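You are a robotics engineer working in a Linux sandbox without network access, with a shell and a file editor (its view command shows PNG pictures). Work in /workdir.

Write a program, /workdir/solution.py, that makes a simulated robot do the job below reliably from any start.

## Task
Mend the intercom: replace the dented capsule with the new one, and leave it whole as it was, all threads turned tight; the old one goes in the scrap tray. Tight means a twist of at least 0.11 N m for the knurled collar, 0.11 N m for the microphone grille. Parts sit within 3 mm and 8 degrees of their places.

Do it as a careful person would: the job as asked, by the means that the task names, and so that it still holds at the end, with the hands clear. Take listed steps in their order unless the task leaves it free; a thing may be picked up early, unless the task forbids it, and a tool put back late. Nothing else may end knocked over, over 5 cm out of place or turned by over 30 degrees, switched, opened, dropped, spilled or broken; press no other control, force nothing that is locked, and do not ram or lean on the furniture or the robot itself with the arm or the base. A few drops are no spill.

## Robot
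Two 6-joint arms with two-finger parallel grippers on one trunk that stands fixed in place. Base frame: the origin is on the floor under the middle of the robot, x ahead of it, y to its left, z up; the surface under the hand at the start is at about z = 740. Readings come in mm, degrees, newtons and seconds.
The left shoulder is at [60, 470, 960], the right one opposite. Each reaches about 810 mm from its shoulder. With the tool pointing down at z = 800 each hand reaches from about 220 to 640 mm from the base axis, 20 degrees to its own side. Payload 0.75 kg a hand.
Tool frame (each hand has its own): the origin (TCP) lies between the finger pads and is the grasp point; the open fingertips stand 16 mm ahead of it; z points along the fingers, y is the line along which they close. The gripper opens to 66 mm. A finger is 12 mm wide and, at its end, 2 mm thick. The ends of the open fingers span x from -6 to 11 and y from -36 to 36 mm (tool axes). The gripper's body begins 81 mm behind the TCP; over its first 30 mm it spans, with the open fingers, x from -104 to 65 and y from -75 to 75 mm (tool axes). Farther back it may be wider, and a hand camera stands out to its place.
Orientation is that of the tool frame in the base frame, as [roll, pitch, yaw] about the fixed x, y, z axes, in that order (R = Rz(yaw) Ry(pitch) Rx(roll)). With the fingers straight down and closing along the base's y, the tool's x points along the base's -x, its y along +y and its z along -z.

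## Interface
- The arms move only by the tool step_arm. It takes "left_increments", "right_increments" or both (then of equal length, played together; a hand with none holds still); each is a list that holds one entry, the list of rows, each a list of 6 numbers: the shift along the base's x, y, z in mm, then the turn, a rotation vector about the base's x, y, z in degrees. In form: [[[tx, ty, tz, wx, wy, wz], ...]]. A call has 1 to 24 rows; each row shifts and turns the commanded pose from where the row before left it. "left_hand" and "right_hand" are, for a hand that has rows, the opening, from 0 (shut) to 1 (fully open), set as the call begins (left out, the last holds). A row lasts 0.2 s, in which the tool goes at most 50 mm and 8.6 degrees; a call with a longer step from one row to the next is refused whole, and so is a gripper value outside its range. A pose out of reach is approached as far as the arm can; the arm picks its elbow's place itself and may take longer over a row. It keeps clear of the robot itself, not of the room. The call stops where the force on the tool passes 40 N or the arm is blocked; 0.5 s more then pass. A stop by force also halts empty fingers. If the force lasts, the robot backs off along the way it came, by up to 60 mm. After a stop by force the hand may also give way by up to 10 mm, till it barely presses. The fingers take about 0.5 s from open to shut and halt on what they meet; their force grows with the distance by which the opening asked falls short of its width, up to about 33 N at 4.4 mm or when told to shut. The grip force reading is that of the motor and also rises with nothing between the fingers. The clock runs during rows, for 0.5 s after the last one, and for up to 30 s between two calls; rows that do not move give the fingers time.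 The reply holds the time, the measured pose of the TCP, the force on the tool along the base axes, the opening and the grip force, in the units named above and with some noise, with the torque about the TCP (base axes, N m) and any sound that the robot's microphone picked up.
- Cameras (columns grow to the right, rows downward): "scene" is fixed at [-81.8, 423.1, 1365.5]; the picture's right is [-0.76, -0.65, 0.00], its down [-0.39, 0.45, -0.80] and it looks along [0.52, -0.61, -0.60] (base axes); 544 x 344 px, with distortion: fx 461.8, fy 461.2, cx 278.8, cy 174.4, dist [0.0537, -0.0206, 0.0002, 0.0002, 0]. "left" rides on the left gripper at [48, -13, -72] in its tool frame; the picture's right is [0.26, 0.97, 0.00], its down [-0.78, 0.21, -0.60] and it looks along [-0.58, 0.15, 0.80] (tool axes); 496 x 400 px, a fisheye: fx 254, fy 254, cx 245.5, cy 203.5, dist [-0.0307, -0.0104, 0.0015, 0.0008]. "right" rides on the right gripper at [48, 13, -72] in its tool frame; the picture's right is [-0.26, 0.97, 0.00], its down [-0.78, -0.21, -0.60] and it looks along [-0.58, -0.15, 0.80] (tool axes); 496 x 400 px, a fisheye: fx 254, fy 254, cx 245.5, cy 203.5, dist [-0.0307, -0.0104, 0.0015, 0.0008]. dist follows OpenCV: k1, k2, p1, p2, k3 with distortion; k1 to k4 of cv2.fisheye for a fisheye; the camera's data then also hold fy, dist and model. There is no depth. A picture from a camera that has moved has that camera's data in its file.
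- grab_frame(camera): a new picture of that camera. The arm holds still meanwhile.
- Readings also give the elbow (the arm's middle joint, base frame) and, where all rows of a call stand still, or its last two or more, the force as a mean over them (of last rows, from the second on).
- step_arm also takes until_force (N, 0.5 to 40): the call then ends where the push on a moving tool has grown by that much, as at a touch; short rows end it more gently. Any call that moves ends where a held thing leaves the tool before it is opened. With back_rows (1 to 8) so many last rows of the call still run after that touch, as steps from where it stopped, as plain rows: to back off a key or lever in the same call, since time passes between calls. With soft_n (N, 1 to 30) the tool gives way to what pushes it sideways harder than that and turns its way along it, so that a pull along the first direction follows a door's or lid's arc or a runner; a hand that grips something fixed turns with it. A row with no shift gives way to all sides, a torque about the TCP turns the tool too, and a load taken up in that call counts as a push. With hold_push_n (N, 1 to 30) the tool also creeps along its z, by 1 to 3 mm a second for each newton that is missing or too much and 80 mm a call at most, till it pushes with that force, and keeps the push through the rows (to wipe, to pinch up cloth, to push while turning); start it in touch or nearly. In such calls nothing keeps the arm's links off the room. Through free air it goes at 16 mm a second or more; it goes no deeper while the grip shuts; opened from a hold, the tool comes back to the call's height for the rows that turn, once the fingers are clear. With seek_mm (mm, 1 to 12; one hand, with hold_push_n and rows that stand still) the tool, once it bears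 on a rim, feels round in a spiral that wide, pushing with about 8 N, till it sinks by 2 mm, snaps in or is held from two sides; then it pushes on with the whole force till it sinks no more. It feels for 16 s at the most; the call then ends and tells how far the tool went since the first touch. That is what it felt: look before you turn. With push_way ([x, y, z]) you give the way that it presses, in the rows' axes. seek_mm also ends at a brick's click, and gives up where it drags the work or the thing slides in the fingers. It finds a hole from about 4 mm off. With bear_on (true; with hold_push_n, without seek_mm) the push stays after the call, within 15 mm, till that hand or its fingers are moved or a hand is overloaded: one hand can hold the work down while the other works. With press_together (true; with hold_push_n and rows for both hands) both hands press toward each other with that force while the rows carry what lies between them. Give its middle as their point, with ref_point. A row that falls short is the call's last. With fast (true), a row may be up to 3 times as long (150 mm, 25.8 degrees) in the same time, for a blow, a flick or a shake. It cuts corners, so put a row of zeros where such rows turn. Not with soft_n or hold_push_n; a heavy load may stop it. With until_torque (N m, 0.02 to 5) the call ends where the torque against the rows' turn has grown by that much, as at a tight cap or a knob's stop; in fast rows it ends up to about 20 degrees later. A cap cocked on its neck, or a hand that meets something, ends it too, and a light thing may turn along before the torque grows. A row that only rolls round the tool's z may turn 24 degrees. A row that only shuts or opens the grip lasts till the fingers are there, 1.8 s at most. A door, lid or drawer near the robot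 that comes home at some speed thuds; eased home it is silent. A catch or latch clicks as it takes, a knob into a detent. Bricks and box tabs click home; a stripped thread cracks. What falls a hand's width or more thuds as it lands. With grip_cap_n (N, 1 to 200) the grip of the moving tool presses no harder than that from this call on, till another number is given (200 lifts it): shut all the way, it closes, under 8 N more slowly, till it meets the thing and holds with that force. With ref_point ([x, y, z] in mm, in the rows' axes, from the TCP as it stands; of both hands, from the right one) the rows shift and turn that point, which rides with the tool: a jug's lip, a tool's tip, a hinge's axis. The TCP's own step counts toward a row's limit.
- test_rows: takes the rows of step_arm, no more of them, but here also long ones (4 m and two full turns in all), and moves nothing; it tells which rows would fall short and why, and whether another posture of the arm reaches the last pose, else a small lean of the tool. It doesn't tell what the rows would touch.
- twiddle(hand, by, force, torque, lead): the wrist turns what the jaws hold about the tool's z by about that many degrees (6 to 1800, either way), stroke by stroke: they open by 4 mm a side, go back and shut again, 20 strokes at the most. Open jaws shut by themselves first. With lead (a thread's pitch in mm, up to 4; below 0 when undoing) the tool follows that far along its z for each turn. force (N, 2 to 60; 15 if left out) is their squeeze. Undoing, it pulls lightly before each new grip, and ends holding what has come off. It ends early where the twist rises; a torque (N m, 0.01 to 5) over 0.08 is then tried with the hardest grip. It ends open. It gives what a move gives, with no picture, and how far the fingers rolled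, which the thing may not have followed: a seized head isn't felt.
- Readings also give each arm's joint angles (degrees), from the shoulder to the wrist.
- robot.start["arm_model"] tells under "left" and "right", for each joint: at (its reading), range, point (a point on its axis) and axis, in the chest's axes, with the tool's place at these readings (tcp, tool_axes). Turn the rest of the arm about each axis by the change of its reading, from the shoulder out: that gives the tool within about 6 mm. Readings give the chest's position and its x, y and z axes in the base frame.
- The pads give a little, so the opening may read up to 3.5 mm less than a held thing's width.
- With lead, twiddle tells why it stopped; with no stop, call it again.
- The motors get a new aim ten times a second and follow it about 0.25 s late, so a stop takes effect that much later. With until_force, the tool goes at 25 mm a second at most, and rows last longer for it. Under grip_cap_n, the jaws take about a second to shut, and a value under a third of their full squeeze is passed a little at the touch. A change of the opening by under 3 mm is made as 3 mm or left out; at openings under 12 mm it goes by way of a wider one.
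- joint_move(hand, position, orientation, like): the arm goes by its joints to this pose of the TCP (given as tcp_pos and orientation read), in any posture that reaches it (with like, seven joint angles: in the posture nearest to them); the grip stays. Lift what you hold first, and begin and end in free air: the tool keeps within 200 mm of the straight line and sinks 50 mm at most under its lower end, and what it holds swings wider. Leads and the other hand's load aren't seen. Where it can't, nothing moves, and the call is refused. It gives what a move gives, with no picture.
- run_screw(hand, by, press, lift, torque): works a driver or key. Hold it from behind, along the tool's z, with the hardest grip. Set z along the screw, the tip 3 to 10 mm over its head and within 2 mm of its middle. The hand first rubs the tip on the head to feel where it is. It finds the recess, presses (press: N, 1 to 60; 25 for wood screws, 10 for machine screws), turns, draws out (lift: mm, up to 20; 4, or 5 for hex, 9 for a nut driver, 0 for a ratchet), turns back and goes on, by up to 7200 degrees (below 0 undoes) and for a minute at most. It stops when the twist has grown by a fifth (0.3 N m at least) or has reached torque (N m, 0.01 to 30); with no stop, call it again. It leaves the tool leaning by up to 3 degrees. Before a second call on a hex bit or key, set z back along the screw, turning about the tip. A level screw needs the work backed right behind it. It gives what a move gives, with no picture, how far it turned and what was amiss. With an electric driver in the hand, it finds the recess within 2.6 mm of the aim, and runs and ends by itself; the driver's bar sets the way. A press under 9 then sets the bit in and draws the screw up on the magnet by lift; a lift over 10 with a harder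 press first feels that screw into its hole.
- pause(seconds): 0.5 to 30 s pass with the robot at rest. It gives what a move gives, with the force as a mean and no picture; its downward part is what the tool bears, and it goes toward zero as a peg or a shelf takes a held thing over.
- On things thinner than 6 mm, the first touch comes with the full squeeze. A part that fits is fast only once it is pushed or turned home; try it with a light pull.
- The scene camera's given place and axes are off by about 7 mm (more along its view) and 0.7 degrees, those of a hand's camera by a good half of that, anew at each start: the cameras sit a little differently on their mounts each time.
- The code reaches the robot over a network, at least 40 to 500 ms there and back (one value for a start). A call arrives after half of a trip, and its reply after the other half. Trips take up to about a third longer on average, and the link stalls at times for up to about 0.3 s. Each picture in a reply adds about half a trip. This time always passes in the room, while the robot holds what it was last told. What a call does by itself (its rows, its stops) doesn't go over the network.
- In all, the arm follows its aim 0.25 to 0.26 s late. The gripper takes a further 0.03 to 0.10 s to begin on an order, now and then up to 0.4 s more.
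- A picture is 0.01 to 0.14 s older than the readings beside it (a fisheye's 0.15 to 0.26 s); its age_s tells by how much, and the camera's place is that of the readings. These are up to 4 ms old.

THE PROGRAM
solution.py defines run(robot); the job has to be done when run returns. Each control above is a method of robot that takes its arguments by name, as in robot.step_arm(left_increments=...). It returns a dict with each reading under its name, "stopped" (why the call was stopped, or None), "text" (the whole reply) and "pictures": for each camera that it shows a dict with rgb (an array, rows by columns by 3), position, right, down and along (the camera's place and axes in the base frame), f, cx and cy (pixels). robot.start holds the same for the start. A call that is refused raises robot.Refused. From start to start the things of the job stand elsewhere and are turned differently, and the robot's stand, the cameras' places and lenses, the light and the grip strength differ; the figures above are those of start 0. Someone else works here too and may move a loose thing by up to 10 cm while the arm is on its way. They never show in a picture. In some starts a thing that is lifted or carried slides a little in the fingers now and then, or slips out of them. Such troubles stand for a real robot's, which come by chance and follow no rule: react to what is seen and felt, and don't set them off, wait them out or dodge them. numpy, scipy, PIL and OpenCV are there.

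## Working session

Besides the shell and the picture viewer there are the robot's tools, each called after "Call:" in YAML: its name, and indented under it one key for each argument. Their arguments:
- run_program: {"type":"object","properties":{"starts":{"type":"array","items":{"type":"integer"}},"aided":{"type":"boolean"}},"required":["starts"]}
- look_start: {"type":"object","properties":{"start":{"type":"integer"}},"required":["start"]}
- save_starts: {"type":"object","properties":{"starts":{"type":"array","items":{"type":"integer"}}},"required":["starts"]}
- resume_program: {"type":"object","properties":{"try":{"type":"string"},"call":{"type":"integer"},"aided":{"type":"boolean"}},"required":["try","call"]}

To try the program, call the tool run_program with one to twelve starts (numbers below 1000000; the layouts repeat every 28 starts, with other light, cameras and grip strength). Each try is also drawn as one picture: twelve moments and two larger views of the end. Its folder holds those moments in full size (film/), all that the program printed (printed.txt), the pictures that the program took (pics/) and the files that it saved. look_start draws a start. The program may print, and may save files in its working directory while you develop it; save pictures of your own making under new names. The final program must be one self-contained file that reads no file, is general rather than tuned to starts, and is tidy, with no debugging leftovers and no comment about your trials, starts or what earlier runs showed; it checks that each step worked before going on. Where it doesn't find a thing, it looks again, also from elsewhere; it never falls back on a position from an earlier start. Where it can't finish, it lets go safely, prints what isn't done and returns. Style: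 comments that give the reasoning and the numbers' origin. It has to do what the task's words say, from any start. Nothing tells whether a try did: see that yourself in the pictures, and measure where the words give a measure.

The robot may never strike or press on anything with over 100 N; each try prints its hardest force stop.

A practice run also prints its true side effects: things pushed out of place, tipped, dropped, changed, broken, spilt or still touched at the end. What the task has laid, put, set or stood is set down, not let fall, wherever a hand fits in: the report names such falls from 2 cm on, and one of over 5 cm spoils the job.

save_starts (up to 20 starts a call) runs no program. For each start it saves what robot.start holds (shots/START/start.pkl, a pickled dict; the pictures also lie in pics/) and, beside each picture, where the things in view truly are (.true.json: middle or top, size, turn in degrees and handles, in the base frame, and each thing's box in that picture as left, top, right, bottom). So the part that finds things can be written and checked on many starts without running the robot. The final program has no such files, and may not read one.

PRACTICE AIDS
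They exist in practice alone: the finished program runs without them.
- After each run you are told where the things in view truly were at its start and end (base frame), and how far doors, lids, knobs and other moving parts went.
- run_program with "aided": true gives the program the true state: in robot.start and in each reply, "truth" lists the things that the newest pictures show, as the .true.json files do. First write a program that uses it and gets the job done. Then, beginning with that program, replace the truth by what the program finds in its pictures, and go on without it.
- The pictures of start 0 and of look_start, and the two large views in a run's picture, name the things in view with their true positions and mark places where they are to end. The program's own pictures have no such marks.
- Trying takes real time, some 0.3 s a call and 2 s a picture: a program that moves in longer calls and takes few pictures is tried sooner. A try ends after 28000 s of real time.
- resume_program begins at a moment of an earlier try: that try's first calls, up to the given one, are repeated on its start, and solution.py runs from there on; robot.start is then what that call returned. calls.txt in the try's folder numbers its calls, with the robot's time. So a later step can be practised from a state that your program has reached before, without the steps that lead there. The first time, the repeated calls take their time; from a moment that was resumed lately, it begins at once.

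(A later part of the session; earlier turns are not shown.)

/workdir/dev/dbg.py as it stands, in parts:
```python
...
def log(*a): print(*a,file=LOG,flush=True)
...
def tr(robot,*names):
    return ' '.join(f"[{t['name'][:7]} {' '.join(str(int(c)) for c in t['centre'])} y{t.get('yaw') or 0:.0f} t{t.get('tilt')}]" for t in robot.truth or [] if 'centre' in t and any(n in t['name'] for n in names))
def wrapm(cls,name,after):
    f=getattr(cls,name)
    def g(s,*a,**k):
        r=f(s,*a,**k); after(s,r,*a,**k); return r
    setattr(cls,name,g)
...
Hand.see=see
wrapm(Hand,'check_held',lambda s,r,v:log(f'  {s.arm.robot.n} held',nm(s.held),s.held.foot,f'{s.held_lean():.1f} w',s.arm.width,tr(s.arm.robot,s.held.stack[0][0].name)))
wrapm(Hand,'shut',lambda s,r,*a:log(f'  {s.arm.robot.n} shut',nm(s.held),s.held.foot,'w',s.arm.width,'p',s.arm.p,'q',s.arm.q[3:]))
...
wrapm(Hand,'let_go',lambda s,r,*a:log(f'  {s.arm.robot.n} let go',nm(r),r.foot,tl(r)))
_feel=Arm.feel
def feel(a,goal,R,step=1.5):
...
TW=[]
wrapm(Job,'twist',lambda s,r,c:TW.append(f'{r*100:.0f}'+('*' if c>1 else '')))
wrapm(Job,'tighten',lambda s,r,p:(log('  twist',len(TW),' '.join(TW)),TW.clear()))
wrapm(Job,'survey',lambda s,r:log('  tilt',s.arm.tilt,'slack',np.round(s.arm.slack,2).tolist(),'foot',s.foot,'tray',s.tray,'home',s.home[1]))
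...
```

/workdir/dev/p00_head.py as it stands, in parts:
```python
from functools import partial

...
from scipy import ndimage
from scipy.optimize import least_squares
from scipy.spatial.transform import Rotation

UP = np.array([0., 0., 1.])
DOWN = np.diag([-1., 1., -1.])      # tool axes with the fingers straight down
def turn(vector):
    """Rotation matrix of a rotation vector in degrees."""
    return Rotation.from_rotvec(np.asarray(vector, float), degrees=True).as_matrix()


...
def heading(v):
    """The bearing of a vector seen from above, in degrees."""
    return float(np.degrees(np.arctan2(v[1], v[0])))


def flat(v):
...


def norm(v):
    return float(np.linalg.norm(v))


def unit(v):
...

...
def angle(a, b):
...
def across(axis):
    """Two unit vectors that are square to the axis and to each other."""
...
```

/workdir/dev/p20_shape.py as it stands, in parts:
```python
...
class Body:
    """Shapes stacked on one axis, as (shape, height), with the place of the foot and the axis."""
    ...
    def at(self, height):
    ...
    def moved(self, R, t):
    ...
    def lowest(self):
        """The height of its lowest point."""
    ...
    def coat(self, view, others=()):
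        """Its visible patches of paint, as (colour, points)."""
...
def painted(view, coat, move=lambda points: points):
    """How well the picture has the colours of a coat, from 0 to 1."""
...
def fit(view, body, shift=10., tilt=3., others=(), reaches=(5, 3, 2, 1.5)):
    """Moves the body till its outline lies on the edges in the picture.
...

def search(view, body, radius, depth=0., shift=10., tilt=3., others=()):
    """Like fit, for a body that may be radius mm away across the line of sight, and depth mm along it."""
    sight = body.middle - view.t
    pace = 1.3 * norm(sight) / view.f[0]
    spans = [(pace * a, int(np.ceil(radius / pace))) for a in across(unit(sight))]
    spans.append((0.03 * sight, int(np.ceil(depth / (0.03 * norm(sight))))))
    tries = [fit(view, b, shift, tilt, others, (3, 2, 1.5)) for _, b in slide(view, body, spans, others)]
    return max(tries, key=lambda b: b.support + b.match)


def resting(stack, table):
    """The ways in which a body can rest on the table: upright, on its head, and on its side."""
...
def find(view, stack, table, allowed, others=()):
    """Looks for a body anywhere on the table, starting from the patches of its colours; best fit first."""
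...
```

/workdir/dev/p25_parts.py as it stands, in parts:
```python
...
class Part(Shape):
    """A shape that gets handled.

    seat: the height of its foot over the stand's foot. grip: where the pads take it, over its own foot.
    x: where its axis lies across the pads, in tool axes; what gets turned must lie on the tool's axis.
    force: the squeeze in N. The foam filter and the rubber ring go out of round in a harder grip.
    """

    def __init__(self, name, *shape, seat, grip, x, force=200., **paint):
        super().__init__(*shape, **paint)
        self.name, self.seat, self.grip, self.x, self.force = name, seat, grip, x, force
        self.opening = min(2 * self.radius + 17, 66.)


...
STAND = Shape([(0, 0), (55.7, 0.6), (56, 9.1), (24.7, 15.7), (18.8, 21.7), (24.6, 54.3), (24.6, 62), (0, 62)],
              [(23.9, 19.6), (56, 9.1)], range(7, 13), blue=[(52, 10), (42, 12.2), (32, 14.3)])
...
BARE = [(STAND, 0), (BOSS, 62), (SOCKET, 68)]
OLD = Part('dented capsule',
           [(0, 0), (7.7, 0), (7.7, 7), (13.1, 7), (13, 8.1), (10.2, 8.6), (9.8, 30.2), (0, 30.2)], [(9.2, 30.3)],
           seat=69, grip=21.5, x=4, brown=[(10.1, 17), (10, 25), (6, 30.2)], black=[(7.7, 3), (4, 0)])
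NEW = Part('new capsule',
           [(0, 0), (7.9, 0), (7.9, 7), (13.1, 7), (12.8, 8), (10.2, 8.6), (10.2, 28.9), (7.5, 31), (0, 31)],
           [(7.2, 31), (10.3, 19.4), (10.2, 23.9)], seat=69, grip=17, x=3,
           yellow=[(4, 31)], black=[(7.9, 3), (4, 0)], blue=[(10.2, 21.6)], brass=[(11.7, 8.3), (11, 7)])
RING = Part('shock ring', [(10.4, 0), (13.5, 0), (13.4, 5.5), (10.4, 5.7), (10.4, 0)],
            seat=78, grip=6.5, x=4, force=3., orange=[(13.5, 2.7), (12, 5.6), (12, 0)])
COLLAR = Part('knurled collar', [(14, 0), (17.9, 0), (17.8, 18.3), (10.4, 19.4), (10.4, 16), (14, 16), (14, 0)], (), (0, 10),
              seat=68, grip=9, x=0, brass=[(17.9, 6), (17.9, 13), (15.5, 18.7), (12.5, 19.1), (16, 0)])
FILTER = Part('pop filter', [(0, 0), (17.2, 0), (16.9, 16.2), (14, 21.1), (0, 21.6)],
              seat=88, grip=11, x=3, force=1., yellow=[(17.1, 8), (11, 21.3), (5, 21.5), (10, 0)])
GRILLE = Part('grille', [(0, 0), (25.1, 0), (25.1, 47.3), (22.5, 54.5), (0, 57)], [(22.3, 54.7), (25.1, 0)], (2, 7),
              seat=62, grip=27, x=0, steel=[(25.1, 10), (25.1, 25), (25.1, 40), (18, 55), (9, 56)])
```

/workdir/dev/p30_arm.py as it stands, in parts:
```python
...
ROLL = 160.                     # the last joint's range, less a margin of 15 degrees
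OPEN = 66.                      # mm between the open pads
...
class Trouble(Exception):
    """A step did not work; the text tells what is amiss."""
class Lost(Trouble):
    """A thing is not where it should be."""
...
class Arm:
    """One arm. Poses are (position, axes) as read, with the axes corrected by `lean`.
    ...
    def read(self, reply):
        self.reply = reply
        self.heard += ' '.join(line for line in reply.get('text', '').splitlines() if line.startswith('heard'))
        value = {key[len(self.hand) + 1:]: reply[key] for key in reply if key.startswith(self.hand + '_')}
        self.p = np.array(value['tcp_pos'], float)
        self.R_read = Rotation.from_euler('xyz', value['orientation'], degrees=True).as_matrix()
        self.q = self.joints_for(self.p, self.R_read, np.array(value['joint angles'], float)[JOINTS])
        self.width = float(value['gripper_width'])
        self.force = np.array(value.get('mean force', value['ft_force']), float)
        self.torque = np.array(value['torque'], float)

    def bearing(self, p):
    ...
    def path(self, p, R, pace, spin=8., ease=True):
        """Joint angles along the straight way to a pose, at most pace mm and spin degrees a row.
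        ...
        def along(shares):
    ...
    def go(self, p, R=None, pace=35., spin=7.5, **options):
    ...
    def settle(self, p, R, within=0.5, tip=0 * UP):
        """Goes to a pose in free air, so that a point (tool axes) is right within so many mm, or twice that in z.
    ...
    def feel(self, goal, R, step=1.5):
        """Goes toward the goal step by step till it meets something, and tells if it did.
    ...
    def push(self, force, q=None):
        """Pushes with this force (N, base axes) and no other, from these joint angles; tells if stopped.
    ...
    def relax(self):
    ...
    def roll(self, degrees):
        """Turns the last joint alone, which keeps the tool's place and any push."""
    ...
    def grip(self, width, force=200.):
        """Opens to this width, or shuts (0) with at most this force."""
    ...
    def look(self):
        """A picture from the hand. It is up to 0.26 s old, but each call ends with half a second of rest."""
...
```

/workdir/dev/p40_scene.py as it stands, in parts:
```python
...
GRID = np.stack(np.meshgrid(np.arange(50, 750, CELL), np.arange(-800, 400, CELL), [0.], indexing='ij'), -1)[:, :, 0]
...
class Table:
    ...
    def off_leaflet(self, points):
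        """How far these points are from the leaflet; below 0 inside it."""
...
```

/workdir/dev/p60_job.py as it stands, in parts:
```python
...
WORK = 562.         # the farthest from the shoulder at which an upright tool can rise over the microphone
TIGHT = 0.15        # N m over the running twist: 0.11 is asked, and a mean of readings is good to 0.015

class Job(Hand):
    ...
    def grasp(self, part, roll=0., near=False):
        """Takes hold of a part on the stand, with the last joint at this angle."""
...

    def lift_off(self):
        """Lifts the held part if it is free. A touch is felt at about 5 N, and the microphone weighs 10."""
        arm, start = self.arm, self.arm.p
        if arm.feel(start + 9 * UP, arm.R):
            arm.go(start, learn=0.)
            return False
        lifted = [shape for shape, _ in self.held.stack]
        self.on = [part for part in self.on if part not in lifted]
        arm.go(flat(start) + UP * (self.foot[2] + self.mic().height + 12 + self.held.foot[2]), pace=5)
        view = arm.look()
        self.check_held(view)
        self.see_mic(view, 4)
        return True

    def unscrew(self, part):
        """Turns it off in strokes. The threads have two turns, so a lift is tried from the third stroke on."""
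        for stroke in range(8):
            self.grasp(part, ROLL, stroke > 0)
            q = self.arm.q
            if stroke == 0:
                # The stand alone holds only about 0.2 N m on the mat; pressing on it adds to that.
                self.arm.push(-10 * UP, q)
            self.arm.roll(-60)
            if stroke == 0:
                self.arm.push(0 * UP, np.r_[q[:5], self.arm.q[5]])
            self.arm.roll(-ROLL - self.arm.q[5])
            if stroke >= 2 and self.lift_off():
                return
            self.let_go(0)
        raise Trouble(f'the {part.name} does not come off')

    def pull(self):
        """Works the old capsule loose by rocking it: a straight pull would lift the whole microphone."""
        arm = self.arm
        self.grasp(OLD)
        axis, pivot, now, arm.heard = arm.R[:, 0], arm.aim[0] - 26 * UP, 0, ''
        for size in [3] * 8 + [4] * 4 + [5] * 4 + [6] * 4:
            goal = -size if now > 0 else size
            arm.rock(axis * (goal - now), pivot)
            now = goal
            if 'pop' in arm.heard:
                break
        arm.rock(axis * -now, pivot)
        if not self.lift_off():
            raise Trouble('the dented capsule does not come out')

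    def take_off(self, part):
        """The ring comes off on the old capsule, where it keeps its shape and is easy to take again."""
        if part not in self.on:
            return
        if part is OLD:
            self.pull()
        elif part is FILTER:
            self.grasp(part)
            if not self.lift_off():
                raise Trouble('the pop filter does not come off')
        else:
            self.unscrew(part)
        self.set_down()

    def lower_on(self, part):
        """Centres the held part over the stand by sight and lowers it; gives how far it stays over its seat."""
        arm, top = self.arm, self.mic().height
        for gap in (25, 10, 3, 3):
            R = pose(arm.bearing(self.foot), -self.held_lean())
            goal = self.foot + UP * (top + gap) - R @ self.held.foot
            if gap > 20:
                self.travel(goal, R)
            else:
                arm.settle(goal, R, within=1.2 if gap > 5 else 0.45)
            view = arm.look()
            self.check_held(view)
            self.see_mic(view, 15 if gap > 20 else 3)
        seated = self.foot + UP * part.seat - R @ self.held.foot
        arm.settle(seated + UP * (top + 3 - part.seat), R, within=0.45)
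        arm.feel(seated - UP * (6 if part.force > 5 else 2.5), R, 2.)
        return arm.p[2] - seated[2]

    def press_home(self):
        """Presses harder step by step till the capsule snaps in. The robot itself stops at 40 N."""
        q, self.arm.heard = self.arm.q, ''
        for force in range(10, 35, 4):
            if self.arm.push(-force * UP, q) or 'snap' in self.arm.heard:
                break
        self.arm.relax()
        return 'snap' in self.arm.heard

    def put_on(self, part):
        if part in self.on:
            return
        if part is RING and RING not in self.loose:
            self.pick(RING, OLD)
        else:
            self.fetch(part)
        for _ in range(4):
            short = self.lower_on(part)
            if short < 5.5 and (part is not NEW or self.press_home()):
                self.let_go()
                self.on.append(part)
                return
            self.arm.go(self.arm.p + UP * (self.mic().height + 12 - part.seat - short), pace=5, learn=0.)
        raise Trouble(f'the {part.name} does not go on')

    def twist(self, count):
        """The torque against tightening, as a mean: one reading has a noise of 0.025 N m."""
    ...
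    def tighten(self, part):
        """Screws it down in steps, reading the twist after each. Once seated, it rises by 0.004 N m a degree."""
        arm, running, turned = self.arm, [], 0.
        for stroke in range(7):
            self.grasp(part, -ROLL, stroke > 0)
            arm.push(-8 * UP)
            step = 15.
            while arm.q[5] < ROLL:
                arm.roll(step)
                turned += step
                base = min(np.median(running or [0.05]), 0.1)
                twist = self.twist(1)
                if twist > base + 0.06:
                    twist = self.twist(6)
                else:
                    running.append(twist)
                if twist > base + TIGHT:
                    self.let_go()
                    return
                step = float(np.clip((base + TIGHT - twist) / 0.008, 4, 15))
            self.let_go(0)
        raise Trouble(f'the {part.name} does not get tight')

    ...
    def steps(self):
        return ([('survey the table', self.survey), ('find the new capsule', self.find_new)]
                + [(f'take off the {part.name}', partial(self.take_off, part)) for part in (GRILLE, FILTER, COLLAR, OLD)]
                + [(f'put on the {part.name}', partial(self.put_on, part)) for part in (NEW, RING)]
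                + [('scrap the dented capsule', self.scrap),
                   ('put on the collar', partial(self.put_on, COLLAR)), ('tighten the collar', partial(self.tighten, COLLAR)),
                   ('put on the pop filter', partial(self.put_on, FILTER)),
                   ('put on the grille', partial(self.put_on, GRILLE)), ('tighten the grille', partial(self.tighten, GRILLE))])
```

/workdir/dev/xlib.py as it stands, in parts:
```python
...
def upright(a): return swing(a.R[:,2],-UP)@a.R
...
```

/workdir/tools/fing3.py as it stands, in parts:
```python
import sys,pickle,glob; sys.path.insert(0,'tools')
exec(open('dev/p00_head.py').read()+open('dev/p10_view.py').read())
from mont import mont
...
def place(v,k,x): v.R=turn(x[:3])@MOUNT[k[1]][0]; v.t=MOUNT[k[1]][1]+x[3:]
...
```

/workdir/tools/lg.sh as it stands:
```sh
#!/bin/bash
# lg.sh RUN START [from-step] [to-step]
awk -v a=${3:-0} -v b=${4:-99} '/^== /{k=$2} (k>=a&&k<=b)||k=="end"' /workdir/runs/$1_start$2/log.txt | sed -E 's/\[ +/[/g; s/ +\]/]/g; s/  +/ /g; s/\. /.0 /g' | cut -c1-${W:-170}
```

```bash
cd /workdir && cp -r dev dev_old2 && python3 - <<'E'
import re
def sub(f,a,b,n=1):
    s=open(f).read(); assert s.count(a)>=1,(f,a); open(f,'w').write(s.replace(a,b) if n==0 else s.replace(a,b,n))
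sub('dev/p00_head.py','from functools import partial','from copy import copy\nfrom functools import partial')
sub('dev/p00_head.py','from scipy.optimize import least_squares\n','')
sub('dev/p00_head.py','UP = np.array([0., 0., 1.])','X, Y, UP = np.eye(3)')
sub('dev/p20_shape.py','''def search(view, body, radius, depth=0., shift=10., tilt=3., others=()):
    """Like fit, for a body that may be radius mm away across the line of sight, and depth mm along it."""''',
'''def search(view, body, radius, depth=0., shift=10., tilt=3., others=(), plane=UP):
    """Like fit, for a body that may be radius mm away in a plane (given by its normal) and depth mm along the sight.

    The depth should be short, since a rim that is near looks much like a wider one farther off.
    """''')
sub('dev/p20_shape.py','for a in across(unit(sight))]','for a in across(plane)]')
sub('dev/p25_parts.py','''    seat: the height of its foot over the stand's foot. grip: where the pads take it, over its own foot.
''','''    seat: the height of its foot over the stand's foot; entry: the same where the close fit begins.
    grip: where the pads take it, over its own foot.
''')
sub('dev/p25_parts.py','''    force: the squeeze in N. The foam filter and the rubber ring go out of round in a harder grip.
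''','''    force, shut: the squeeze in N and the opening asked; the foam and the rubber go out of round in a harder grip.
''')
sub('dev/p25_parts.py','''*shape, seat, grip, x, force=200., **paint):
        super().__init__(*shape, **paint)
        self.name, self.seat, self.grip, self.x, self.force = name, seat, grip, x, force
''','''*shape, seat, entry, grip, x, force=200., shut=0., **paint):
        super().__init__(*shape, **paint)
        self.name, self.seat, self.entry, self.grip, self.x, self.force, self.shut = name, seat, entry, grip, x, force, shut
''')
sub('dev/p25_parts.py','seat=69, grip=21.5','seat=69, entry=76, grip=21.5')
sub('dev/p25_parts.py','seat=69, grip=17','seat=69, entry=76, grip=17')
sub('dev/p25_parts.py','seat=78, grip','seat=78, entry=100, grip')
sub('dev/p25_parts.py','seat=68, grip','seat=68, entry=85, grip')
sub('dev/p25_parts.py','seat=88, grip=11, x=3, force=1.,','seat=88, entry=100, grip=11, x=3, force=2., shut=30.5,')
sub('dev/p25_parts.py','seat=62, grip','seat=62, entry=68, grip')
sub('dev/p30_arm.py',"""        self.heard += ' '.join(line for line in reply.get('text', '').splitlines() if line.startswith('heard'))
""","""        self.heard += ' '.join(line for line in reply.get('text', '').splitlines() if line.startswith(('heard', 'stopped')))
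""")
E
cat > dev/p50_hand.py <<'E'
# ---------------------------------------------------------------- handling things

PAD = 11.       # the pads take a part this far ahead of the TCP, 5 mm from their tips
TOOL = 200.     # from the wrist to the TCP
REACH = 585.    # from the shoulder to the wrist; at 606 mm the elbow is straight and has no control
NEAR = 300.     # nearer than this to the trunk's axis, a leaning hand would meet the robot itself
MATCH = 0.46    # a fit on the right thing scores over 0.55, one on something else under 0.4
LEANS = (-62., 38.)     # beyond these, the gripper's body meets the table before the fingers do
BODY = np.array([(x, y, z) for x in np.linspace(-104, 65, 8) for y in np.linspace(-75, 75, 7) for z in (-81, -111)]
                + [(x, y, z) for x in (-45, 0, 45) for y in (-45, 0, 45) for z in (-140, -170, -200)]
                + [(x, y, -66) for x in (35, 60) for y in (0, 26)])       # the gripper, the wrist and the camera


def pose(yaw, lean=0.):
    """Tool axes with the fingers closing level. With lean > 0, the hand lies toward yaw with its camera on top."""
    return turn(UP * yaw) @ turn(Y * lean) @ DOWN


class Hand:
    """The right hand among the things on the table; it takes them, carries them and sets them down."""

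    def __init__(self, robot):
        self.arm = Arm(robot, 'right')
        self.on = [OLD, RING, COLLAR, FILTER, GRILLE]       # the parts on the stand
        self.loose = {}                                     # the others, each as it was last seen
        self.held = None                                    # the body in the fingers, in tool axes
        self.foot = self.table = self.tray = None           # the stand's foot, and what the survey finds

    def mic(self):
        return Body(BARE + [(part, part.seat) for part in self.on], self.foot)

    def bodies(self, but=None):
        return [body for part, body in self.loose.items() if part is not but]

    def on_table(self, body):
        return body.moved(np.eye(3), UP * (self.table.z - body.lowest()))

    # ------------------------------------------------------------ planning

    def crowding(self, p, R, opening, target=None):
        """A cost for the hand coming near the table, the leaflet or a thing, or the arm being stretched."""
        fingers = np.array([(x, side * min(opening / 2 + out, 75), z) for side in (-1, 1) for x, out, z in
                            ((10, 3, 16), (-3, 3, 14), (15, 17, -20), (-10, 17, -20), (-22, 28, -40), (30, 30, -45))])
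        columns = [(b.middle, norm([b.radius, b.height / 2 * norm(b.axis[:2])]), 2 * b.middle[2] - b.lowest())
                   for b in self.bodies(target)]
        if target is not STAND:
            columns += [(self.foot, 25, self.foot[2] + self.mic().height), (self.foot, 56, self.foot[2] + 16)]
        wrist = p - TOOL * R[:, 2]
        cost = 5 * max(max(norm(wrist + UP * up - self.arm.shoulder) for up in (0, 50)) - REACH, 0) ** 2
        cost += max(NEAR - 40 - norm(flat(wrist)), 0) ** 2
        # The wanted gaps cover the error of a place seen from afar (about 10 mm) and of the tool's lean.
        for points, wanted in ((fingers @ R.T + p, 10), (BODY @ R.T + p, 25)):
            gaps = [self.table.off_leaflet(points)]
            gaps += [np.maximum(np.linalg.norm(flat(points - at), axis=1) - r, points[:, 2] - top) for at, r, top in columns]
            cost += sum(max(wanted - gap.min(), 0) ** 2 for gap in gaps)
        return cost + max(self.table.z + 14 - points[:, 2].min(), 0) ** 2

    def choose(self, options, opening, target=None):
        """The best of some (cost, TCP, axes, ...) that the joints allow, with the crowding added to its cost."""
        ranked = sorted(((option[0] + self.crowding(*option[1:3], opening, target),) + option[1:] for option in options),
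                        key=lambda option: option[0])
        for option in ranked[:40]:
            q = self.arm.path(option[1], option[2], 500, 45, ease=False)[-1]
            # The wrist keeps 25 degrees from being straight, where its joints would spin.
            if 25 < q[4] < 118 and abs(q[3]) < 110 and abs(q[5]) < ROLL + 7:
                return option
        raise Trouble('no pose of the arm reaches the place')

    def yaws(self, p):
        """All yaws, each with a small cost for leaving the one in which the lean was measured."""
        return [(abs(off) / 15, self.arm.bearing(p) + off) for off in range(-150, 151, 15)]

    def spots(self, room):
        """Free places on the mat within easy reach, nearest to the microphone first."""
        points = GRID[::3, ::3][self.table.room[::3, ::3] > room] + UP * self.table.z
        away = lambda p: np.linalg.norm(flat(points - p), axis=1)
        good = ((np.abs(away(self.arm.shoulder) - 430) < 100) & (away(0 * UP) > NEAR) & (away(self.foot) > 75 + room)
                & (away(self.tray[0]) > 80 + room) & (self.table.off_leaflet(points) > 30 + room))
        for body in self.bodies():
            good &= away(body.middle) > 45 + room
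        return points[good][np.argsort(away(self.foot)[good])]

    # ------------------------------------------------------------ moving and looking

    def safe_height(self):
        """At this height of the TCP, fingers and load pass 15 mm over the tallest thing."""
        hang = max(norm(self.held.foot), norm(self.held.at(self.held.height))) if self.held else 0
        return self.foot[2] + self.mic().height + 15 + max(hang, 25)

    def travel(self, p, R):
        """Goes up, across and down."""
        arm = self.arm
        if norm(flat(p - arm.p)) > 25 or angle(R[:, 2], arm.R[:, 2]) > 10:
            z = self.safe_height()
            if arm.p[2] < z - 3:
                arm.go(flat(arm.p) + UP * z)
            arm.go(flat(p) + UP * max(z, p[2]), R)
        elif angle(R[:, 0], arm.R[:, 0]) > 10:
            arm.go(flat(arm.p) + UP * max(arm.p[2], p[2]), R)
        arm.go(p, R, pace=20)

    def look_down(self, p, height, yaw=0.):
        """A picture of a place from above, or from as near as the arm and the leaflet allow."""
        R, back = pose(self.arm.bearing(p) + yaw), unit(flat(self.arm.shoulder - p))
        p = flat(p) - 15 * R[:, 0] + UP * (self.foot[2] + height)
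        for _ in range(60):
            if norm(p + UP * TOOL - self.arm.shoulder) < REACH - 10 and (
                    self.table is None or self.table.off_leaflet(np.r_[BODY, [16 * UP]] @ R.T + p).min() > 30):
                break
            p = p + 5 * back
        self.travel(p + unit(flat(p)) * max(NEAR - 40 - norm(flat(p)), 0), R)
        return self.arm.look()

    def see(self, view, body, radius, tilt=0.5):
        """The body as this picture shows it, within radius mm of where it should be."""
        others = [self.held.moved(*view.tool)] if self.held else []
        # Heights are read right to 4 mm with the tool upright, and to 16 mm with it leaning far.
        depth = min(radius, 4 + 14 * norm(view.tool[0][:2, 2]))
        seen = fit(view, search(view, body, radius, depth, tilt=tilt, others=others), tilt=tilt, others=others)
        if seen.match < MATCH:
            raise Lost(body.stack[0][0])
        return seen

    def see_mic(self, view, radius):
        """Updates the stand's place. The work is at its top, so any error of lean is left to its foot."""
        seen = self.see(view, self.mic(), radius, 2.)
        self.foot = seen.at(seen.height - 10) - UP * (seen.height - 10)
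        return self.mic()

    def locate(self, part, near):
        """Looks for a loose part round a place, and then farther out."""
        stack = self.loose[part].stack if part in self.loose else part

        def allowed(p):
            return (self.table.at(self.table.mat, p) and self.table.off_leaflet(p) > -15 and norm(flat(p - self.foot)) > 35
                    and all(norm(flat(p - body.middle)) > body.radius + 8 for body in self.bodies(part)))

        self.arm.grip(OPEN)
        for offset in ((0, 0), (100, 0), (-100, 0), (0, -150), (0, 150), (-120, -150), (-120, 150), (0, -300), (0, 300)):
            view = self.look_down(near + turn(UP * self.arm.bearing(near))[:, :2] @ offset, 165)
            found = find(view, stack, self.table.z, allowed, [self.mic()])
            if found and found[0].match > MATCH + 0.04:
                self.loose[part] = found[0]
                return
        raise Trouble(f'the {part.name} is nowhere to be seen')

    # ------------------------------------------------------------ taking and letting go

    def close_in(self, body, grip, x, R, see, backs=(50, 12, 0)):
        """Brings the open fingers round a body, looking at it from these distances on the way."""
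        for back in backs + (0, 0):
            goal = body.at(grip) - R @ [x, 0, PAD + back]
            if back > 30:
                self.travel(goal, R)
            elif back in backs or norm((goal - self.arm.p) * [1, 1, 0.6]) > 0.8:
                self.arm.settle(goal, R, within=1.2 if back else 0.6)
            else:
                break
            backs = backs[1:]
            body = see(self.arm.look(), body, 22 if back > 30 else 4)
        return body

    def shut(self, part, body):
        """Shuts the fingers on a body, softly first so as not to knock it over."""
        arm = self.arm
        held = body.moved(arm.R.T, -arm.R.T @ arm.p)
        arm.grip(part.shut, min(part.force, 6))
        arm.grip(part.shut, part.force)
        # The pads bring it to the middle between them.
        self.held, arm.heard = Body(held.stack, held.foot * [1, 0, 1], held.axis * [1, 0, 1]), ''
        self.check_grip()

    def check_grip(self):
        """Every part is over 19 mm thick, and the opening reads 3.5 mm low at most."""
        if self.arm.width < 14 or 'left the tool' in self.arm.heard:
            self.drop()

    def drop(self):
        """Books the held part as lost, somewhere under the hand."""
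        part, where = self.held.stack[0][0], self.held.moved(self.arm.R, self.arm.p)
        self.held = None
        if part not in self.on:
            self.loose[part] = self.on_table(Body(where.stack, where.foot))
        raise Lost(part)

    def check_held(self, view):
        """Measures where the part sits in the fingers, in which it may have slid, or swung about the pads."""
        self.check_grip()
        view = copy(view)
        view.R, view.t = self.arm.mount.R, self.arm.mount.t

        def best(swings, radius, tilt):
            guesses = [self.held.moved(E, PAD * UP - E @ (PAD * UP)) for E in (turn(Y * a) for a in swings)]
            return max((search(view, guess, radius, 0, (4, 0.3, 4), (0.1, tilt, 0.1), plane=Y) for guess in guesses),
                       key=lambda body: body.support + body.match)

        seen, swung = best([0], 2, 0.1), best([-24, -12, 0, 12, 24], 9, 5)
        self.note = seen, swung, self.held
        # A free fit of the lean is only good to 2 degrees, so it must be clearly better to count.
        if swung.support > seen.support + 0.12:
            seen = swung
        if seen.match > MATCH - 0.1:
            self.held = Body(seen.stack, seen.foot * [1, 0, 1], (seen if seen is swung else self.held).axis * [1, 0, 1])
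        elif painted(view, self.held.coat(view)) < 0.1 and self.held.stack[0][0].shut:
            self.drop()

    def held_lean(self):
        """By how much the held part leans when the tool is upright, counted as in pose."""
        return float(np.degrees(np.arctan2(-self.held.axis[0], -self.held.axis[2])))

    def let_go(self, back=45.):
        arm, where = self.arm, self.held.moved(self.arm.R, self.arm.p)
        arm.relax()
        arm.grip(self.held.stack[0][0].opening)
        self.held = None
        if back:
            arm.go(arm.p - back * arm.R[:, 2], pace=8)
        return where

    def pick(self, part, carrier=None):
        """Takes a loose part from the table, or from the carrier that it sits on.

        One that does not stand upright is taken with the hand leaning toward its top, as far as
        there is room, so that it can be set down more upright.
        """
        owner = carrier or part
        body = self.loose[owner]
        base = dict(body.stack)[part]
        tipped = angle(body.axis, UP)
        if tipped < 30:
            body = Body(body.stack, body.foot)
            turns = [(cost + 20 * -lean, yaw, lean) for cost, yaw in self.yaws(body.foot) for lean in (0, -15, -30, -45)]
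        elif tipped > 150:
            turns = [(cost, yaw, LEANS[1]) for cost, yaw in self.yaws(body.foot)]
        else:
            yaw = heading(body.axis)
            turns = [(0, yaw, LEANS[1])] + [(60 + 2 * abs(lean), yaw + flip, lean) for flip in (0, 180) for lean in range(-30, 31, 10)]
        _, _, R = self.choose([(cost, body.at(base + part.grip) - pose(*turn_) @ [part.x, 0, PAD], pose(*turn_))
                               for cost, *turn_ in turns], part.opening, owner)
        self.arm.grip(part.opening)
        tilt = 0.2 if tipped < 30 and R[2, 2] < -0.99 else 3.
        body = self.close_in(body, base + part.grip, part.x, R, lambda view, body, radius: self.see(view, body, radius, tilt))
        if carrier:
            self.loose[carrier], body = Body(carrier, body.foot), Body(part, body.at(base), body.axis)
        else:
            del self.loose[part]
        self.shut(part, body)
        self.arm.go(self.arm.p + 30 * UP, pace=3 if carrier else 8)
        self.check_held(self.arm.look())

    def set_down(self):
        """Sets the held part on a free place: upright, or else on its side where it can be righted."""
        part, lean = self.held.stack[0][0], self.held_lean()
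        side = angle(resting(self.held.stack, 0)[-1].axis, UP)
        tipped = next((t for t in (0, side, -side, 180, -180) if LEANS[0] - 8 < t - lean < LEANS[1] + 8), lean)
        easy = abs(tipped) < 1 and abs(lean) < 20
        options = []
        for rank, spot in enumerate(self.spots(40 if easy else 70)[:120:4]):
            # A leaning hand lies across the arm's line: there the wrist is far from straight.
            yaws = self.yaws(spot)[::2] if easy else [(0, self.arm.bearing(spot) + off) for off in (-90, 90)]
            for cost, yaw in yaws:
                R = pose(yaw, tipped - lean)
                hanging = self.held.moved(R, 0 * UP)
                p = spot - flat(hanging.middle) - UP * hanging.lowest()
                if tipped:
                    next_R = pose(heading(hanging.axis), LEANS[1])
                    cost += 5 * self.crowding(p + hanging.at(part.grip) - next_R @ [part.x, 0, PAD], next_R, part.opening)
                options.append((cost + 2 * rank, p, R))
        _, p, R = self.choose(options, part.opening)
        self.lower_at(p, R, 8 if easy else 16)
        self.loose[part] = self.on_table(self.let_go())

    def lower_at(self, p, R, doubt):
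        """Lowers the held part till it touches, within doubt mm of the TCP's being at p."""
        self.travel(p + UP * (doubt + 15), R)
        before = self.held.moved(R, p).lowest()
        self.check_held(self.arm.look())
        p = p + UP * (before - self.held.moved(R, p).lowest())
        self.arm.settle(p + UP * doubt, R, within=1.5)
        self.arm.feel(p - UP * (doubt if self.held.stack[0][0].force > 5 else 3), R)

    def fetch(self, part):
        """Ends with the part in the fingers, upright and in line with the tool."""
        for _ in range(5):
            if not self.held:
                self.pick(part)
            if abs(self.held_lean()) < 6:
                return
            self.set_down()
        raise Trouble(f'the {part.name} could not be taken upright')


E
python3 - <<'E'
f='/workdir/dev/p60_job.py'; s=open(f).read()
def sub(a,b):
    global s
    assert a in s,a; s=s.replace(a,b,1)
def between(a,b,new):
    global s
    i=s.index(a); j=s.index(b,i); s=s[:i]+new+s[j:]
sub("TIGHT = 0.15        # N m over the running twist: 0.11 is asked, and a mean of readings is good to 0.015",
    "TIGHT = 0.17        # N m over the running twist: 0.11 is asked, and the wrist's friction varies by 0.03")
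between("    def lift_off(self):","    def pull(self):",'''    def lift_off(self):
        """Lifts the held part clear if it is free.

        Friction in the joints hides the microphone's weight, so the picture has to tell whether
        the hand has risen from the stand or taken it along.
        """
        arm, start, foot, on = self.arm, self.arm.p, self.foot, self.on
        arm.go(start + 11 * UP, pace=2, learn=0.)
        self.check_grip()
        self.on = [part for part in on if part not in dict(self.held.stack)]
        view = arm.look()
        others = [self.held.moved(*view.tool)]
        seen = max((search(view, self.mic().moved(np.eye(3), share * (arm.p - start)), 3, tilt=2, others=others)
                    for share in (0, 0.5, 1)), key=lambda body: body.support)
        self.note = arm.p[2] - start[2], seen.foot[2] - foot[2], seen.support
        if (arm.p - start)[2] - (seen.foot - foot)[2] < 3.5:
            self.on = on
            arm.go(start, pace=2, learn=0.)
            return False
        arm.go(flat(start) + UP * (foot[2] + self.mic().height + 12 + self.held.foot[2]), pace=5)
        view = arm.look()
        self.check_held(view)
        self.see_mic(view, 4)
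        return True

    def unscrew(self, part):
        """Turns it off in strokes. The threads have two turns, so a lift is tried from the third stroke on."""
        arm = self.arm
        for stroke in range(8):
            self.grasp(part, ROLL, stroke > 0)
            if stroke == 0:
                # The stand alone holds only about 0.2 N m on the mat; pressing on it adds to that.
                q = arm.q
                for load in (10, 18, 26):
                    arm.push(-load * UP, np.r_[q[:5], arm.q[5]])
                    arm.roll(-60)
                    if self.twist(4) > -0.14:
                        break
                arm.push(0 * UP, np.r_[q[:5], arm.q[5]])
            arm.roll(-ROLL - arm.q[5])
            if stroke >= 2 and self.lift_off():
                return
            self.let_go(0)
        raise Trouble(f'the {part.name} does not come off')

''')
between("        if part not in self.on:\n            return\n        if part is OLD:","    def lower_on",'''        if part in self.on:
            if part is OLD:
                self.pull()
            elif part is FILTER:
                self.grasp(part)
                if not self.lift_off():
                    raise Trouble('the pop filter does not come off')
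            else:
                self.unscrew(part)
        if self.held:
            self.set_down()

''')
between("    def lower_on","    def press_home",'''    def lower_on(self, part):
        """Centres the held part over the stand by sight and lowers it; gives how far it stays over its seat."""
        arm, top = self.arm, self.mic().height

        def over(height):
            return self.foot + UP * height - R @ self.held.foot

        for gap in (25, 10, 3, 3):
            R = pose(arm.bearing(self.foot), -self.held_lean())
            if gap > 20:
                self.travel(over(top + gap), R)
            else:
                arm.settle(over(top + gap), R, 1.2 if gap > 5 else 0.5, self.held.foot)
            view = arm.look()
            self.check_held(view)
            self.see_mic(view, 22 if gap > 20 else 3)
        # The tool strays by 2 mm or more on a long way down, so it is centred again just over the close fit.
        if part.entry > top - 2 or not arm.feel(over(part.entry + 3), R, 2.):
            arm.settle(over(part.entry + 3), R, 0.5, self.held.foot)
            arm.feel(over(part.seat - (6 if part.force > 5 else 2.5)), R, 2.)
        return arm.p[2] - over(part.seat)[2]

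''')
sub("arm.push(-8 * UP)","arm.push(-10 * UP)")
sub("""                + [('scrap the dented capsule', self.scrap),
                   ('put on the collar'""","""                + [('put on the collar'""")
sub("""('tighten the grille', partial(self.tighten, GRILLE))])""","""('tighten the grille', partial(self.tighten, GRILLE)),
                   ('scrap the dented capsule', self.scrap)])""")
open(f,'w').write(s)
f='/workdir/dev/dbg.py'; s=open(f).read()
sub("""f'{s.held_lean():.1f} w',s.arm.width,tr(""","""f'{s.held_lean():.1f} w',s.arm.width,' '.join(f'<{b.foot-s.note[2].foot} {np.degrees(np.arctan2(-b.axis[0],-b.axis[2])):.0f} {b.support:.2f} {b.match:.2f}>' for b in s.note[:2]),tr(""")
sub("_feel=Arm.feel","""_lo=Job.lift_off
def lift_off(s):
    ch=s.check_held; n=[]
    s.check_held=lambda v:(n.append(s.note),ch(v))
    try: return _lo(s)
    finally:
        del s.check_held; log(f'  {s.arm.robot.n} lift',(n or [s.note])[0] if not n or isinstance(n[0][0],float) else '')
Job.lift_off=lambda s:_lo(s)
def _sa(s,k,v):
    if k=='note' and isinstance(v[0],float): log(f'  {s.arm.robot.n} lift',np.array(v[:2]),f'{v[2]:.2f}')
    object.__setattr__(s,k,v)
Job.__setattr__=_sa
_feel=Arm.feel""")
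between("_lo=Job.lift_off","def _sa","")
sub("wrapm(Job,'tighten',","wrapm(Job,'unscrew',lambda s,r,p:(log('  twist',' '.join(TW)),TW.clear()))\nwrapm(Job,'tighten',")
open(f,'w').write(s)
E
python3 tools/mk.py dbg go
```

```text
(no output)
```

Call:
run_program:
  starts: [1,2,3,4]
  aided: true

```text
start 1: the program ran to its end; ended at 383 s after 233 calls; force stops 0; side effects: wj capsule old is still touched; picture: runs/051_start1/film.png
truly, at the start (base frame, mm): intercom microphone middle [366.0, -116.0, 778.0], turned -90.0 degrees; new capsule middle [405.0, -291.0, 764.0], turned 58.0 degrees; microphone grille middle [366.0, -116.0, 831.0], turned -90.0 degrees; scrap tray top [431.0, 114.0, 744.0], turned -68.0 degrees; scrap tray middle [431.0, 114.0, 751.0], turned -68.0 degrees; capsule board middle [411.0, -267.0, 748.0], turned -102.0 degrees; intercom leaflet middle [675.0, -35.0, 873.0], turned -103.0 degrees
truly, at the end (base frame, mm): intercom microphone middle [362.0, -121.0, 778.0], turned -88.0 degrees; shock ring middle [362.0, -121.0, 821.0], turned -87.0 degrees; pop filter middle [275.0, -211.0, 751.0], turned -180.0 degrees; new capsule middle [405.0, -291.0, 764.0], turned 58.0 degrees; knurled collar middle [453.0, -365.0, 750.0], turned -44.0 degrees; microphone grille middle [303.0, -1.0, 768.0], turned -24.0 degrees; dented capsule middle [362.0, -121.0, 825.0], turned -87.0 degrees; scrap tray top [431.0, 114.0, 744.0], turned -68.0 degrees; capsule board middle [411.0, -267.0, 748.0], turned -102.0 degrees; scrap tray middle [431.0, 114.0, 751.0], turned -68.0 degrees; intercom leaflet middle [675.0, -35.0, 873.0], turned -103.0 degrees
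FAILED 5 take off the dented capsule Trouble('the dented capsule does not come out')

start 2: the program ran to its end; ended at 213 s after 126 calls; force stops 0; side effects: none; picture: runs/051_start2/film.png
truly, at the start (base frame, mm): intercom microphone middle [323.0, -152.0, 778.0], turned -114.0 degrees; new capsule middle [387.0, -310.0, 763.0], turned -118.0 degrees; microphone grille middle [323.0, -152.0, 831.0], turned -114.0 degrees; scrap tray top [368.0, 76.0, 744.0], turned -74.0 degrees; scrap tray middle [368.0, 76.0, 751.0], turned -74.0 degrees; capsule board middle [415.0, -342.0, 748.0], turned -81.0 degrees; intercom leaflet middle [623.0, -176.0, 873.0], turned -79.0 degrees; t-shirt middle [548.0, 305.0, 751.0], its own corners (two of the hem, then the upper outer ends) [[705.0, 350.0, 749.0], [705.0, 258.0, 750.0], [603.0, 205.0, 750.0], [603.0, 406.0, 750.0]], the middle of its top edge [731.0, 305.0, 742.0], 29% lying open
truly, at the end (base frame, mm): intercom microphone middle [323.0, -153.0, 778.0], turned -114.0 degrees; pop filter middle [323.0, -153.0, 838.0], turned -114.0 degrees; new capsule middle [387.0, -310.0, 763.0], turned -118.0 degrees; knurled collar middle [323.0, -153.0, 818.0], turned -114.0 degrees; microphone grille middle [406.0, -77.0, 768.0], turned -41.0 degrees; scrap tray top [368.0, 76.0, 744.0], turned -74.0 degrees; capsule board middle [415.0, -342.0, 748.0], turned -81.0 degrees; scrap tray middle [368.0, 76.0, 751.0], turned -74.0 degrees; intercom leaflet middle [623.0, -176.0, 873.0], turned -79.0 degrees; t-shirt middle [548.0, 305.0, 751.0], its own corners (two of the hem, then the upper outer ends) [[705.0, 350.0, 749.0], [705.0, 258.0, 750.0], [603.0, 205.0, 750.0], [603.0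, 406.0, 750.0]], the middle of its top edge [731.0, 305.0, 742.0], 29% lying open
FAILED 3 take off the pop filter Trouble('the arm was stopped on its way')

start 3: the program ran to its end; ended at 1222 s after 854 calls; force stops 0; side effects: none; picture: runs/051_start3/film.png
truly, at the start (base frame, mm): intercom microphone middle [353.0, -125.0, 778.0], turned -112.0 degrees; new capsule middle [449.0, -303.0, 763.0], turned 119.0 degrees; microphone grille middle [353.0, -125.0, 831.0], turned -112.0 degrees; scrap tray top [433.0, 108.0, 744.0], turned -87.0 degrees; scrap tray middle [433.0, 108.0, 751.0], turned -87.0 degrees; capsule board middle [406.0, -295.0, 748.0], turned -64.0 degrees; intercom leaflet middle [621.0, -153.0, 873.0], turned -86.0 degrees
truly, at the end (base frame, mm): intercom microphone middle [349.0, -129.0, 778.0], turned -110.0 degrees; new capsule middle [349.0, -129.0, 825.0], turned 146.0 degrees; microphone grille middle [349.0, -129.0, 831.0], turned -42.0 degrees; dented capsule middle [422.0, 95.0, 756.0], turned 148.0 degrees; scrap tray top [433.0, 109.0, 744.0], turned -87.0 degrees; scrap tray middle [433.0, 109.0, 751.0], turned -87.0 degrees; intercom leaflet middle [621.0, -153.0, 873.0], turned -86.0 degrees; t-shirt middle [548.0, 355.0, 751.0], its own corners (two of the hem, then the upper outer ends) [[705.0, 400.0, 749.0], [705.0, 308.0, 750.0], [603.0, 255.0, 750.0], [603.0, 456.0, 750.0]], the middle of its top edge [731.0, 355.0, 742.0], 29% lying open; capsule board middle [404.0, -295.0, 748.0], turned -64.0 degrees
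done 854 1222

start 4: the program ran to its end; ended at 1514 s after 921 calls; force stops 0; side effects: none; picture: runs/051_start4/film.png
truly, at the start (base frame, mm): intercom microphone middle [388.0, -207.0, 778.0], turned -109.0 degrees; new capsule middle [372.0, -431.0, 752.0], turned 176.0 degrees; microphone grille middle [388.0, -207.0, 831.0], turned -109.0 degrees; scrap tray top [414.0, 4.0, 744.0], turned -117.0 degrees; scrap tray middle [414.0, 4.0, 751.0], turned -117.0 degrees; capsule board middle [402.0, -359.0, 748.0], turned -99.0 degrees; intercom leaflet middle [621.0, -125.0, 873.0], turned -85.0 degrees
truly, at the end (base frame, mm): intercom microphone middle [387.0, -208.0, 778.0], turned -109.0 degrees; new capsule middle [387.0, -208.0, 825.0], turned 171.0 degrees; microphone grille middle [387.0, -208.0, 831.0], turned -24.0 degrees; dented capsule middle [416.0, 4.0, 759.0], turned -53.0 degrees; scrap tray top [414.0, 4.0, 744.0], turned -117.0 degrees; scrap tray middle [414.0, 4.0, 751.0], turned -117.0 degrees; intercom leaflet middle [621.0, -125.0, 873.0], turned -85.0 degrees; t-shirt middle [548.0, 305.0, 751.0], its own corners (two of the hem, then the upper outer ends) [[705.0, 351.0, 749.0], [705.0, 259.0, 750.0], [603.0, 205.0, 750.0], [603.0, 406.0, 750.0]], the middle of its top edge [731.0, 305.0, 742.0], 29% lying open; capsule board middle [403.0, -359.0, 748.0], turned -99.0 degrees
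done 921 1513
```

```bash
cd /workdir && tools/lg.sh 051 1 2 5 | grep -v "see mic"; echo; tools/lg.sh 051 2 3 3|head -9; for s in 3 4; do W=200 tools/lg.sh 051 $s | grep -E "lift|(shut|held) pop"; done
```

```text
== 2 take off the grille call 31 t 50 [interco 366 -116 778 y-90 t0]
 44 shut grille [-0.5 -0.0 38.8] w 48.5 p [368.3 -117.6 839.2] q [-2.1 62.0 162.2]
 45 push -10.0 False [368.6 -117.5 838.7] F [1.8 1.6 14.3]
 53 let go grille [368.7 -117.5 798.7] [0.1 -0.1]
 60 shut grille [-0.2 -0.0 36.9] w 48.9 p [368.1 -117.5 838.2] q [-2.1 62.2 162.]
 63 let go grille [368.0 -117.5 801.9] [0.1 -0.]
 71 shut grille [0.3 0.0 37.3] w 48.3 p [368.2 -117.5 839.5] q [-2.1 62.1 159.9]
 74 lift [8.7 -1.6] 0.97
 76 held grille [-1.3 0.0 36.7] 0.0 w 47.9 <[-1.6 0.0 -0.5] -0 0.89 0.87> <[-1.8 0.0 -0.5] -0 0.90 0.87> [microph 365 -117 890 y155 t0]
 twist -6*
 choose 6 [303.9 -5.7 775.3] yaw 32 lean -0
 80 held grille [-1.3 0.0 37.] 0.0 w 47.9 <[-0.1 0.1 0.3] -0 0.84 0.84> <[-0.4 0.1 0.3] -0 0.90 0.87> [microph 304 -2 793 y-24 t0]
 89 feel True 782.5->774.9 of 767.5 1.6/-2 -1.5/1 -1.2/1 -0.2/1 -0.1/2 0.4/3 1.9/3 3.3/4 lat [0.4 2.2]
 92 let go grille [305.3 -2.8 737.9] [0.3 -0.2]
== 3 take off the pop filter call 92 t 157 [interco 366 -116 778 y-90 t0]
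 108 shut pop fi [2.7 0.0 21.5] w 33.6 p [370.9 -116.2 848.3] q [-2.3 64.1 2.]
 110 lift [9.4 -0.] 0.90
 112 held pop fi [2.0 -0.0 21.8] 0.1 w 33.6 <[-0.7 -0.2 0.3] 0 0.97 0.97> <[-0.7 -0.2 0.3] -0 0.98 0.97> [pop fil 367 -117 860 y-90 t0]
 choose 10 [276.5 -216.3 760.3] yaw -40 lean -0
 116 held pop fi [1.8 -0.0 21.8] 0.1 w 33.6 <[-0.2 -0.2 -0.1] 0 0.97 0.94> <[-0.2 -0.2 -0.1] -0 0.98 0.95> [pop fil 272 -214 773 y180 t1]
 123 feel True 766.8->760.6 of 757.3 0.4/2 0.6/2 1.2/2 1.0/3 1.4/3 2.0/6 lat [1.4 2.4]
 126 let go pop fi [276.4 -212.8 738.8] [-0.1 -0.1]
== 4 take off the knurled collar call 126 t 209 [interco 366 -116 778 y-90 t0]
 141 shut knurle [-0.1 0.0 19.1] w 35.1 p [368.2 -118.0 825.8] q [-1.9 60.2 161.7]
 142 push -10.0 False [368.4 -118.2 825.1] F [1.9 1.8 14.]
 150 let go knurle [366.8 -119.4 807.] [-0.3 0.6]
 161 shut knurle [0.1 -0.0 20.3] w 35.3 p [366.8 -119.8 827.1] q [-2.0 60.5 161.7]
 164 let go knurle [366.9 -119.3 807.5] [0.1 -0.]
 174 shut knurle [-0.5 -0.0 20.] w 34.6 p [366.9 -120.1 826.7] q [-2.0 59.7 161.8]
 177 lift [11.7 -0.2] 0.78
 179 held knurle [1.5 -0.0 17.7] -0.3 w 34.4 <[1.9 -0.1 -2.3] -0 0.84 0.85> <[1.7 -0.1 -2.1] -1 0.81 0.82> [knurled 365 -117 864 y153 t0]
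 twist -6*
 choose 2 [456.5 -364.6 756.3] yaw 15 lean 0
 184 held knurle [1.3 -0.0 18.1] -0.3 w 34.4 <[-0.2 -0.2 0.4] -0 0.79 0.73> <[-0.5 -0.1 0.6] -1 0.81 0.74> [knurled 454 -364 772 y-44 t0]
 190 feel True 764.7->757.6 of 748.6 -1.2/2 -0.8/3 -0.7/2 -1.1/2 0.2/5 lat [-0.8 0.2]
 193 let go knurle [454.1 -364.8 739.5] [0.0 0.2]
== 5 take off the dented capsule call 193 t 320 [interco 366 -118 778 y-88 t0]
 208 shut dented+shock [3.9 0.0 32.5] w 18.1 p [370.2 -115.9 840.4] q [-1.9 63.1 1.6]
 231 lift [0.8 0.6] 0.95
Traceback (most recent call last):
 File "solution.py", line 1556, in drive
 try: job.attempt(step) if hasattr(job,'attempt') else step()
 ~~~~^^
 File "solution.py", line 1353, in take_off
 self.pull()
 ~~~~~~~~~^^
 File "solution.py", line 1347, in pull
 raise Trouble('the dented capsule does not come out')
<run_path>.Trouble: the dented capsule does not come out
 []

== 3 take off the pop filter call 104 t 180 [interco 323 -153 778 y-114 t0]
 109 see mic [326.5 -159.1 740.4] d [1.0 1.1 0.2] tilt [0.1 0.1] 0.90 0.78
 114 see mic [325.7 -158.6 740.4] d [-0.9 0.4 0.] tilt [0.2 0.1] 0.90 0.77
 120 see mic [325.7 -158.4 740.6] d [-0.0 0.1 0.2] tilt [0.2 0.1] 0.93 0.79
 122 shut pop fi [2.9 -0.0 22.2] w 33.8 p [327.3 -157.1 850.7] q [-1.9 58.9 -2.1]
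 124 lift [7.7 0.] 0.95
 >> 125 step_arm stopped in row 6 (right hand): the held thing left the tool; the commanded pose is now the measured one
try: job.attempt(step) if hasattr(job,'attempt') else step()
 ~~~~^^
 86 lift [9.1 -1.4] 0.92
 120 shut pop fi [2.9 0.0 23.1] w 33.7 p [354.1 -122.2 851.2] q [-0.1 61.2 4.]
 122 lift [4.2 -0.1] 0.93
 124 held pop fi [2.7 -0.0 26.8] -0.2 w 33.7 <[-0.3 -0.1 3.7] -0 0.88 0.92> <[-0.4 -0.0 3.5] -2 0.94 0.95> [pop fil 353 -125 855 y-111 t1]
 128 held pop fi [2.5 -0.0 27.1] -0.2 w 33.7 <[-0.2 -0.1 0.2] -0 0.91 0.94> <[-0.3 -0.0 -0.1] -2 1.00 0.99> [pop fil 305 -22 774 y-39 t3]
 192 lift [10.2 -0.4] 0.80
 230 lift [10.4 0.] 0.93
 570 shut pop fi [2.5 0.0 22.2] w 40.5 p [305.4 -13.4 762.3] q [0.5 58.9 -40.9]
 572 held pop fi [1.5 0.0 24.] -0.4 w 30.3 <[-1.0 0.1 1.8] -0 0.43 0.64> <[-1.0 0.1 1.8] 1 0.46 0.66> [pop fil 309 -11 788 y-40 t1]
 576 held pop fi [1.7 0.0 23.6] -0.4 w 30.3 <[0.1 0.0 -0.4] -0 0.47 0.67> <[0.1 -0.0 0.] 1 0.49 0.69> [pop fil 348 -129 878 y-96 t1]
 579 held pop fi [0.3 0.0 24.7] -0.4 w 30.3 <[-1.3 0.0 1.1] -0 0.48 0.68> <[0.0 0.0 0.5] 2 0.45 0.66> [pop fil 351 -126 862 y-95 t0]
 587 held pop fi [0.0 -0.0 25.] -0.4 w 30.3 <[-0.3 -0.0 0.3] -0 0.46 0.67> <[0.0 -0.0 1.8] 11 0.50 0.70> [pop fil 349 -129 857 y-96 t1]
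 594 held pop fi [0.2 0.0 24.8] -0.4 w 30.3 <[0.2 0.0 -0.2] -0 0.46 0.67> <[1.8 0.0 -1.3] 1 0.47 0.67> [pop fil 349 -129 857 y-96 t1]
 121 lift [8.6 -1.2] 0.96
 157 shut pop fi [2.8 0.0 22.7] w 33.6 p [393.4 -209.9 850.3] q [-3.8 61.0 3.5]
 159 lift [5.7 0.] 0.96
 161 held pop fi [-1.7 -0.0 29.4] 0.1 w 33.6 <[-4.4 -0.0 6.7] 0 0.86 0.91> <[-4.7 0.1 5.8] -6 0.97 0.96> [pop fil 390 -206 856 y-109 t3]
 165 held pop fi [-1.7 -0.0 29.5] 0.1 w 33.6 <[-0.0 -0.1 0.1] 0 0.86 0.91> <[-0.2 0.1 -0.9] -5 0.96 0.96> [pop fil 255 -196 774 y-64 t3]
 235 lift [10.9 -0.1] 0.80
 272 lift [10.4 -0.3] 0.93
 653 shut pop fi [2.7 0.0 22.] w 30.8 p [262.7 -197.3 761.4] q [-5.3 37.4 -9.1]
 655 held pop fi [1.5 0.0 24.3] 0.1 w 30.8 <[-1.1 0.1 2.3] 0 0.47 0.67> <[-1.3 -0.1 -4.] -25 0.47 0.68> [pop fil 263 -191 789 y-63 t1]
 659 held pop fi [2.0 -0.0 24.2] 0.1 w 30.8 <[0.4 -0.0 -0.1] 0 0.45 0.66> <[0.5 -0.1 0.4] 2 0.48 0.68> [pop fil 386 -208 876 y-93 t1]
 662 held pop fi [2.1 -0.0 24.2] 0.1 w 30.8 <[0.1 -0.0 0.] 0 0.45 0.66> <[-0.2 -0.1 -6.6] -25 0.52 0.72> [pop fil 385 -209 864 y-93 t1]
 664 held pop fi [1.5 0.0 24.4] 0.1 w 30.8 <[-0.6 0.1 0.1] 0 0.45 0.66> <[-0.4 -0.1 -6.6] -25 0.54 0.73> [pop fil 386 -209 855 y-93 t1]
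 672 held pop fi [1.3 -0.0 24.5] 0.1 w 30.8 <[-0.2 -0.0 0.2] 0 0.48 0.68> <[0.6 -0.1 -7.] -25 0.52 0.72> [pop fil 386 -209 856 y-93 t1]
```

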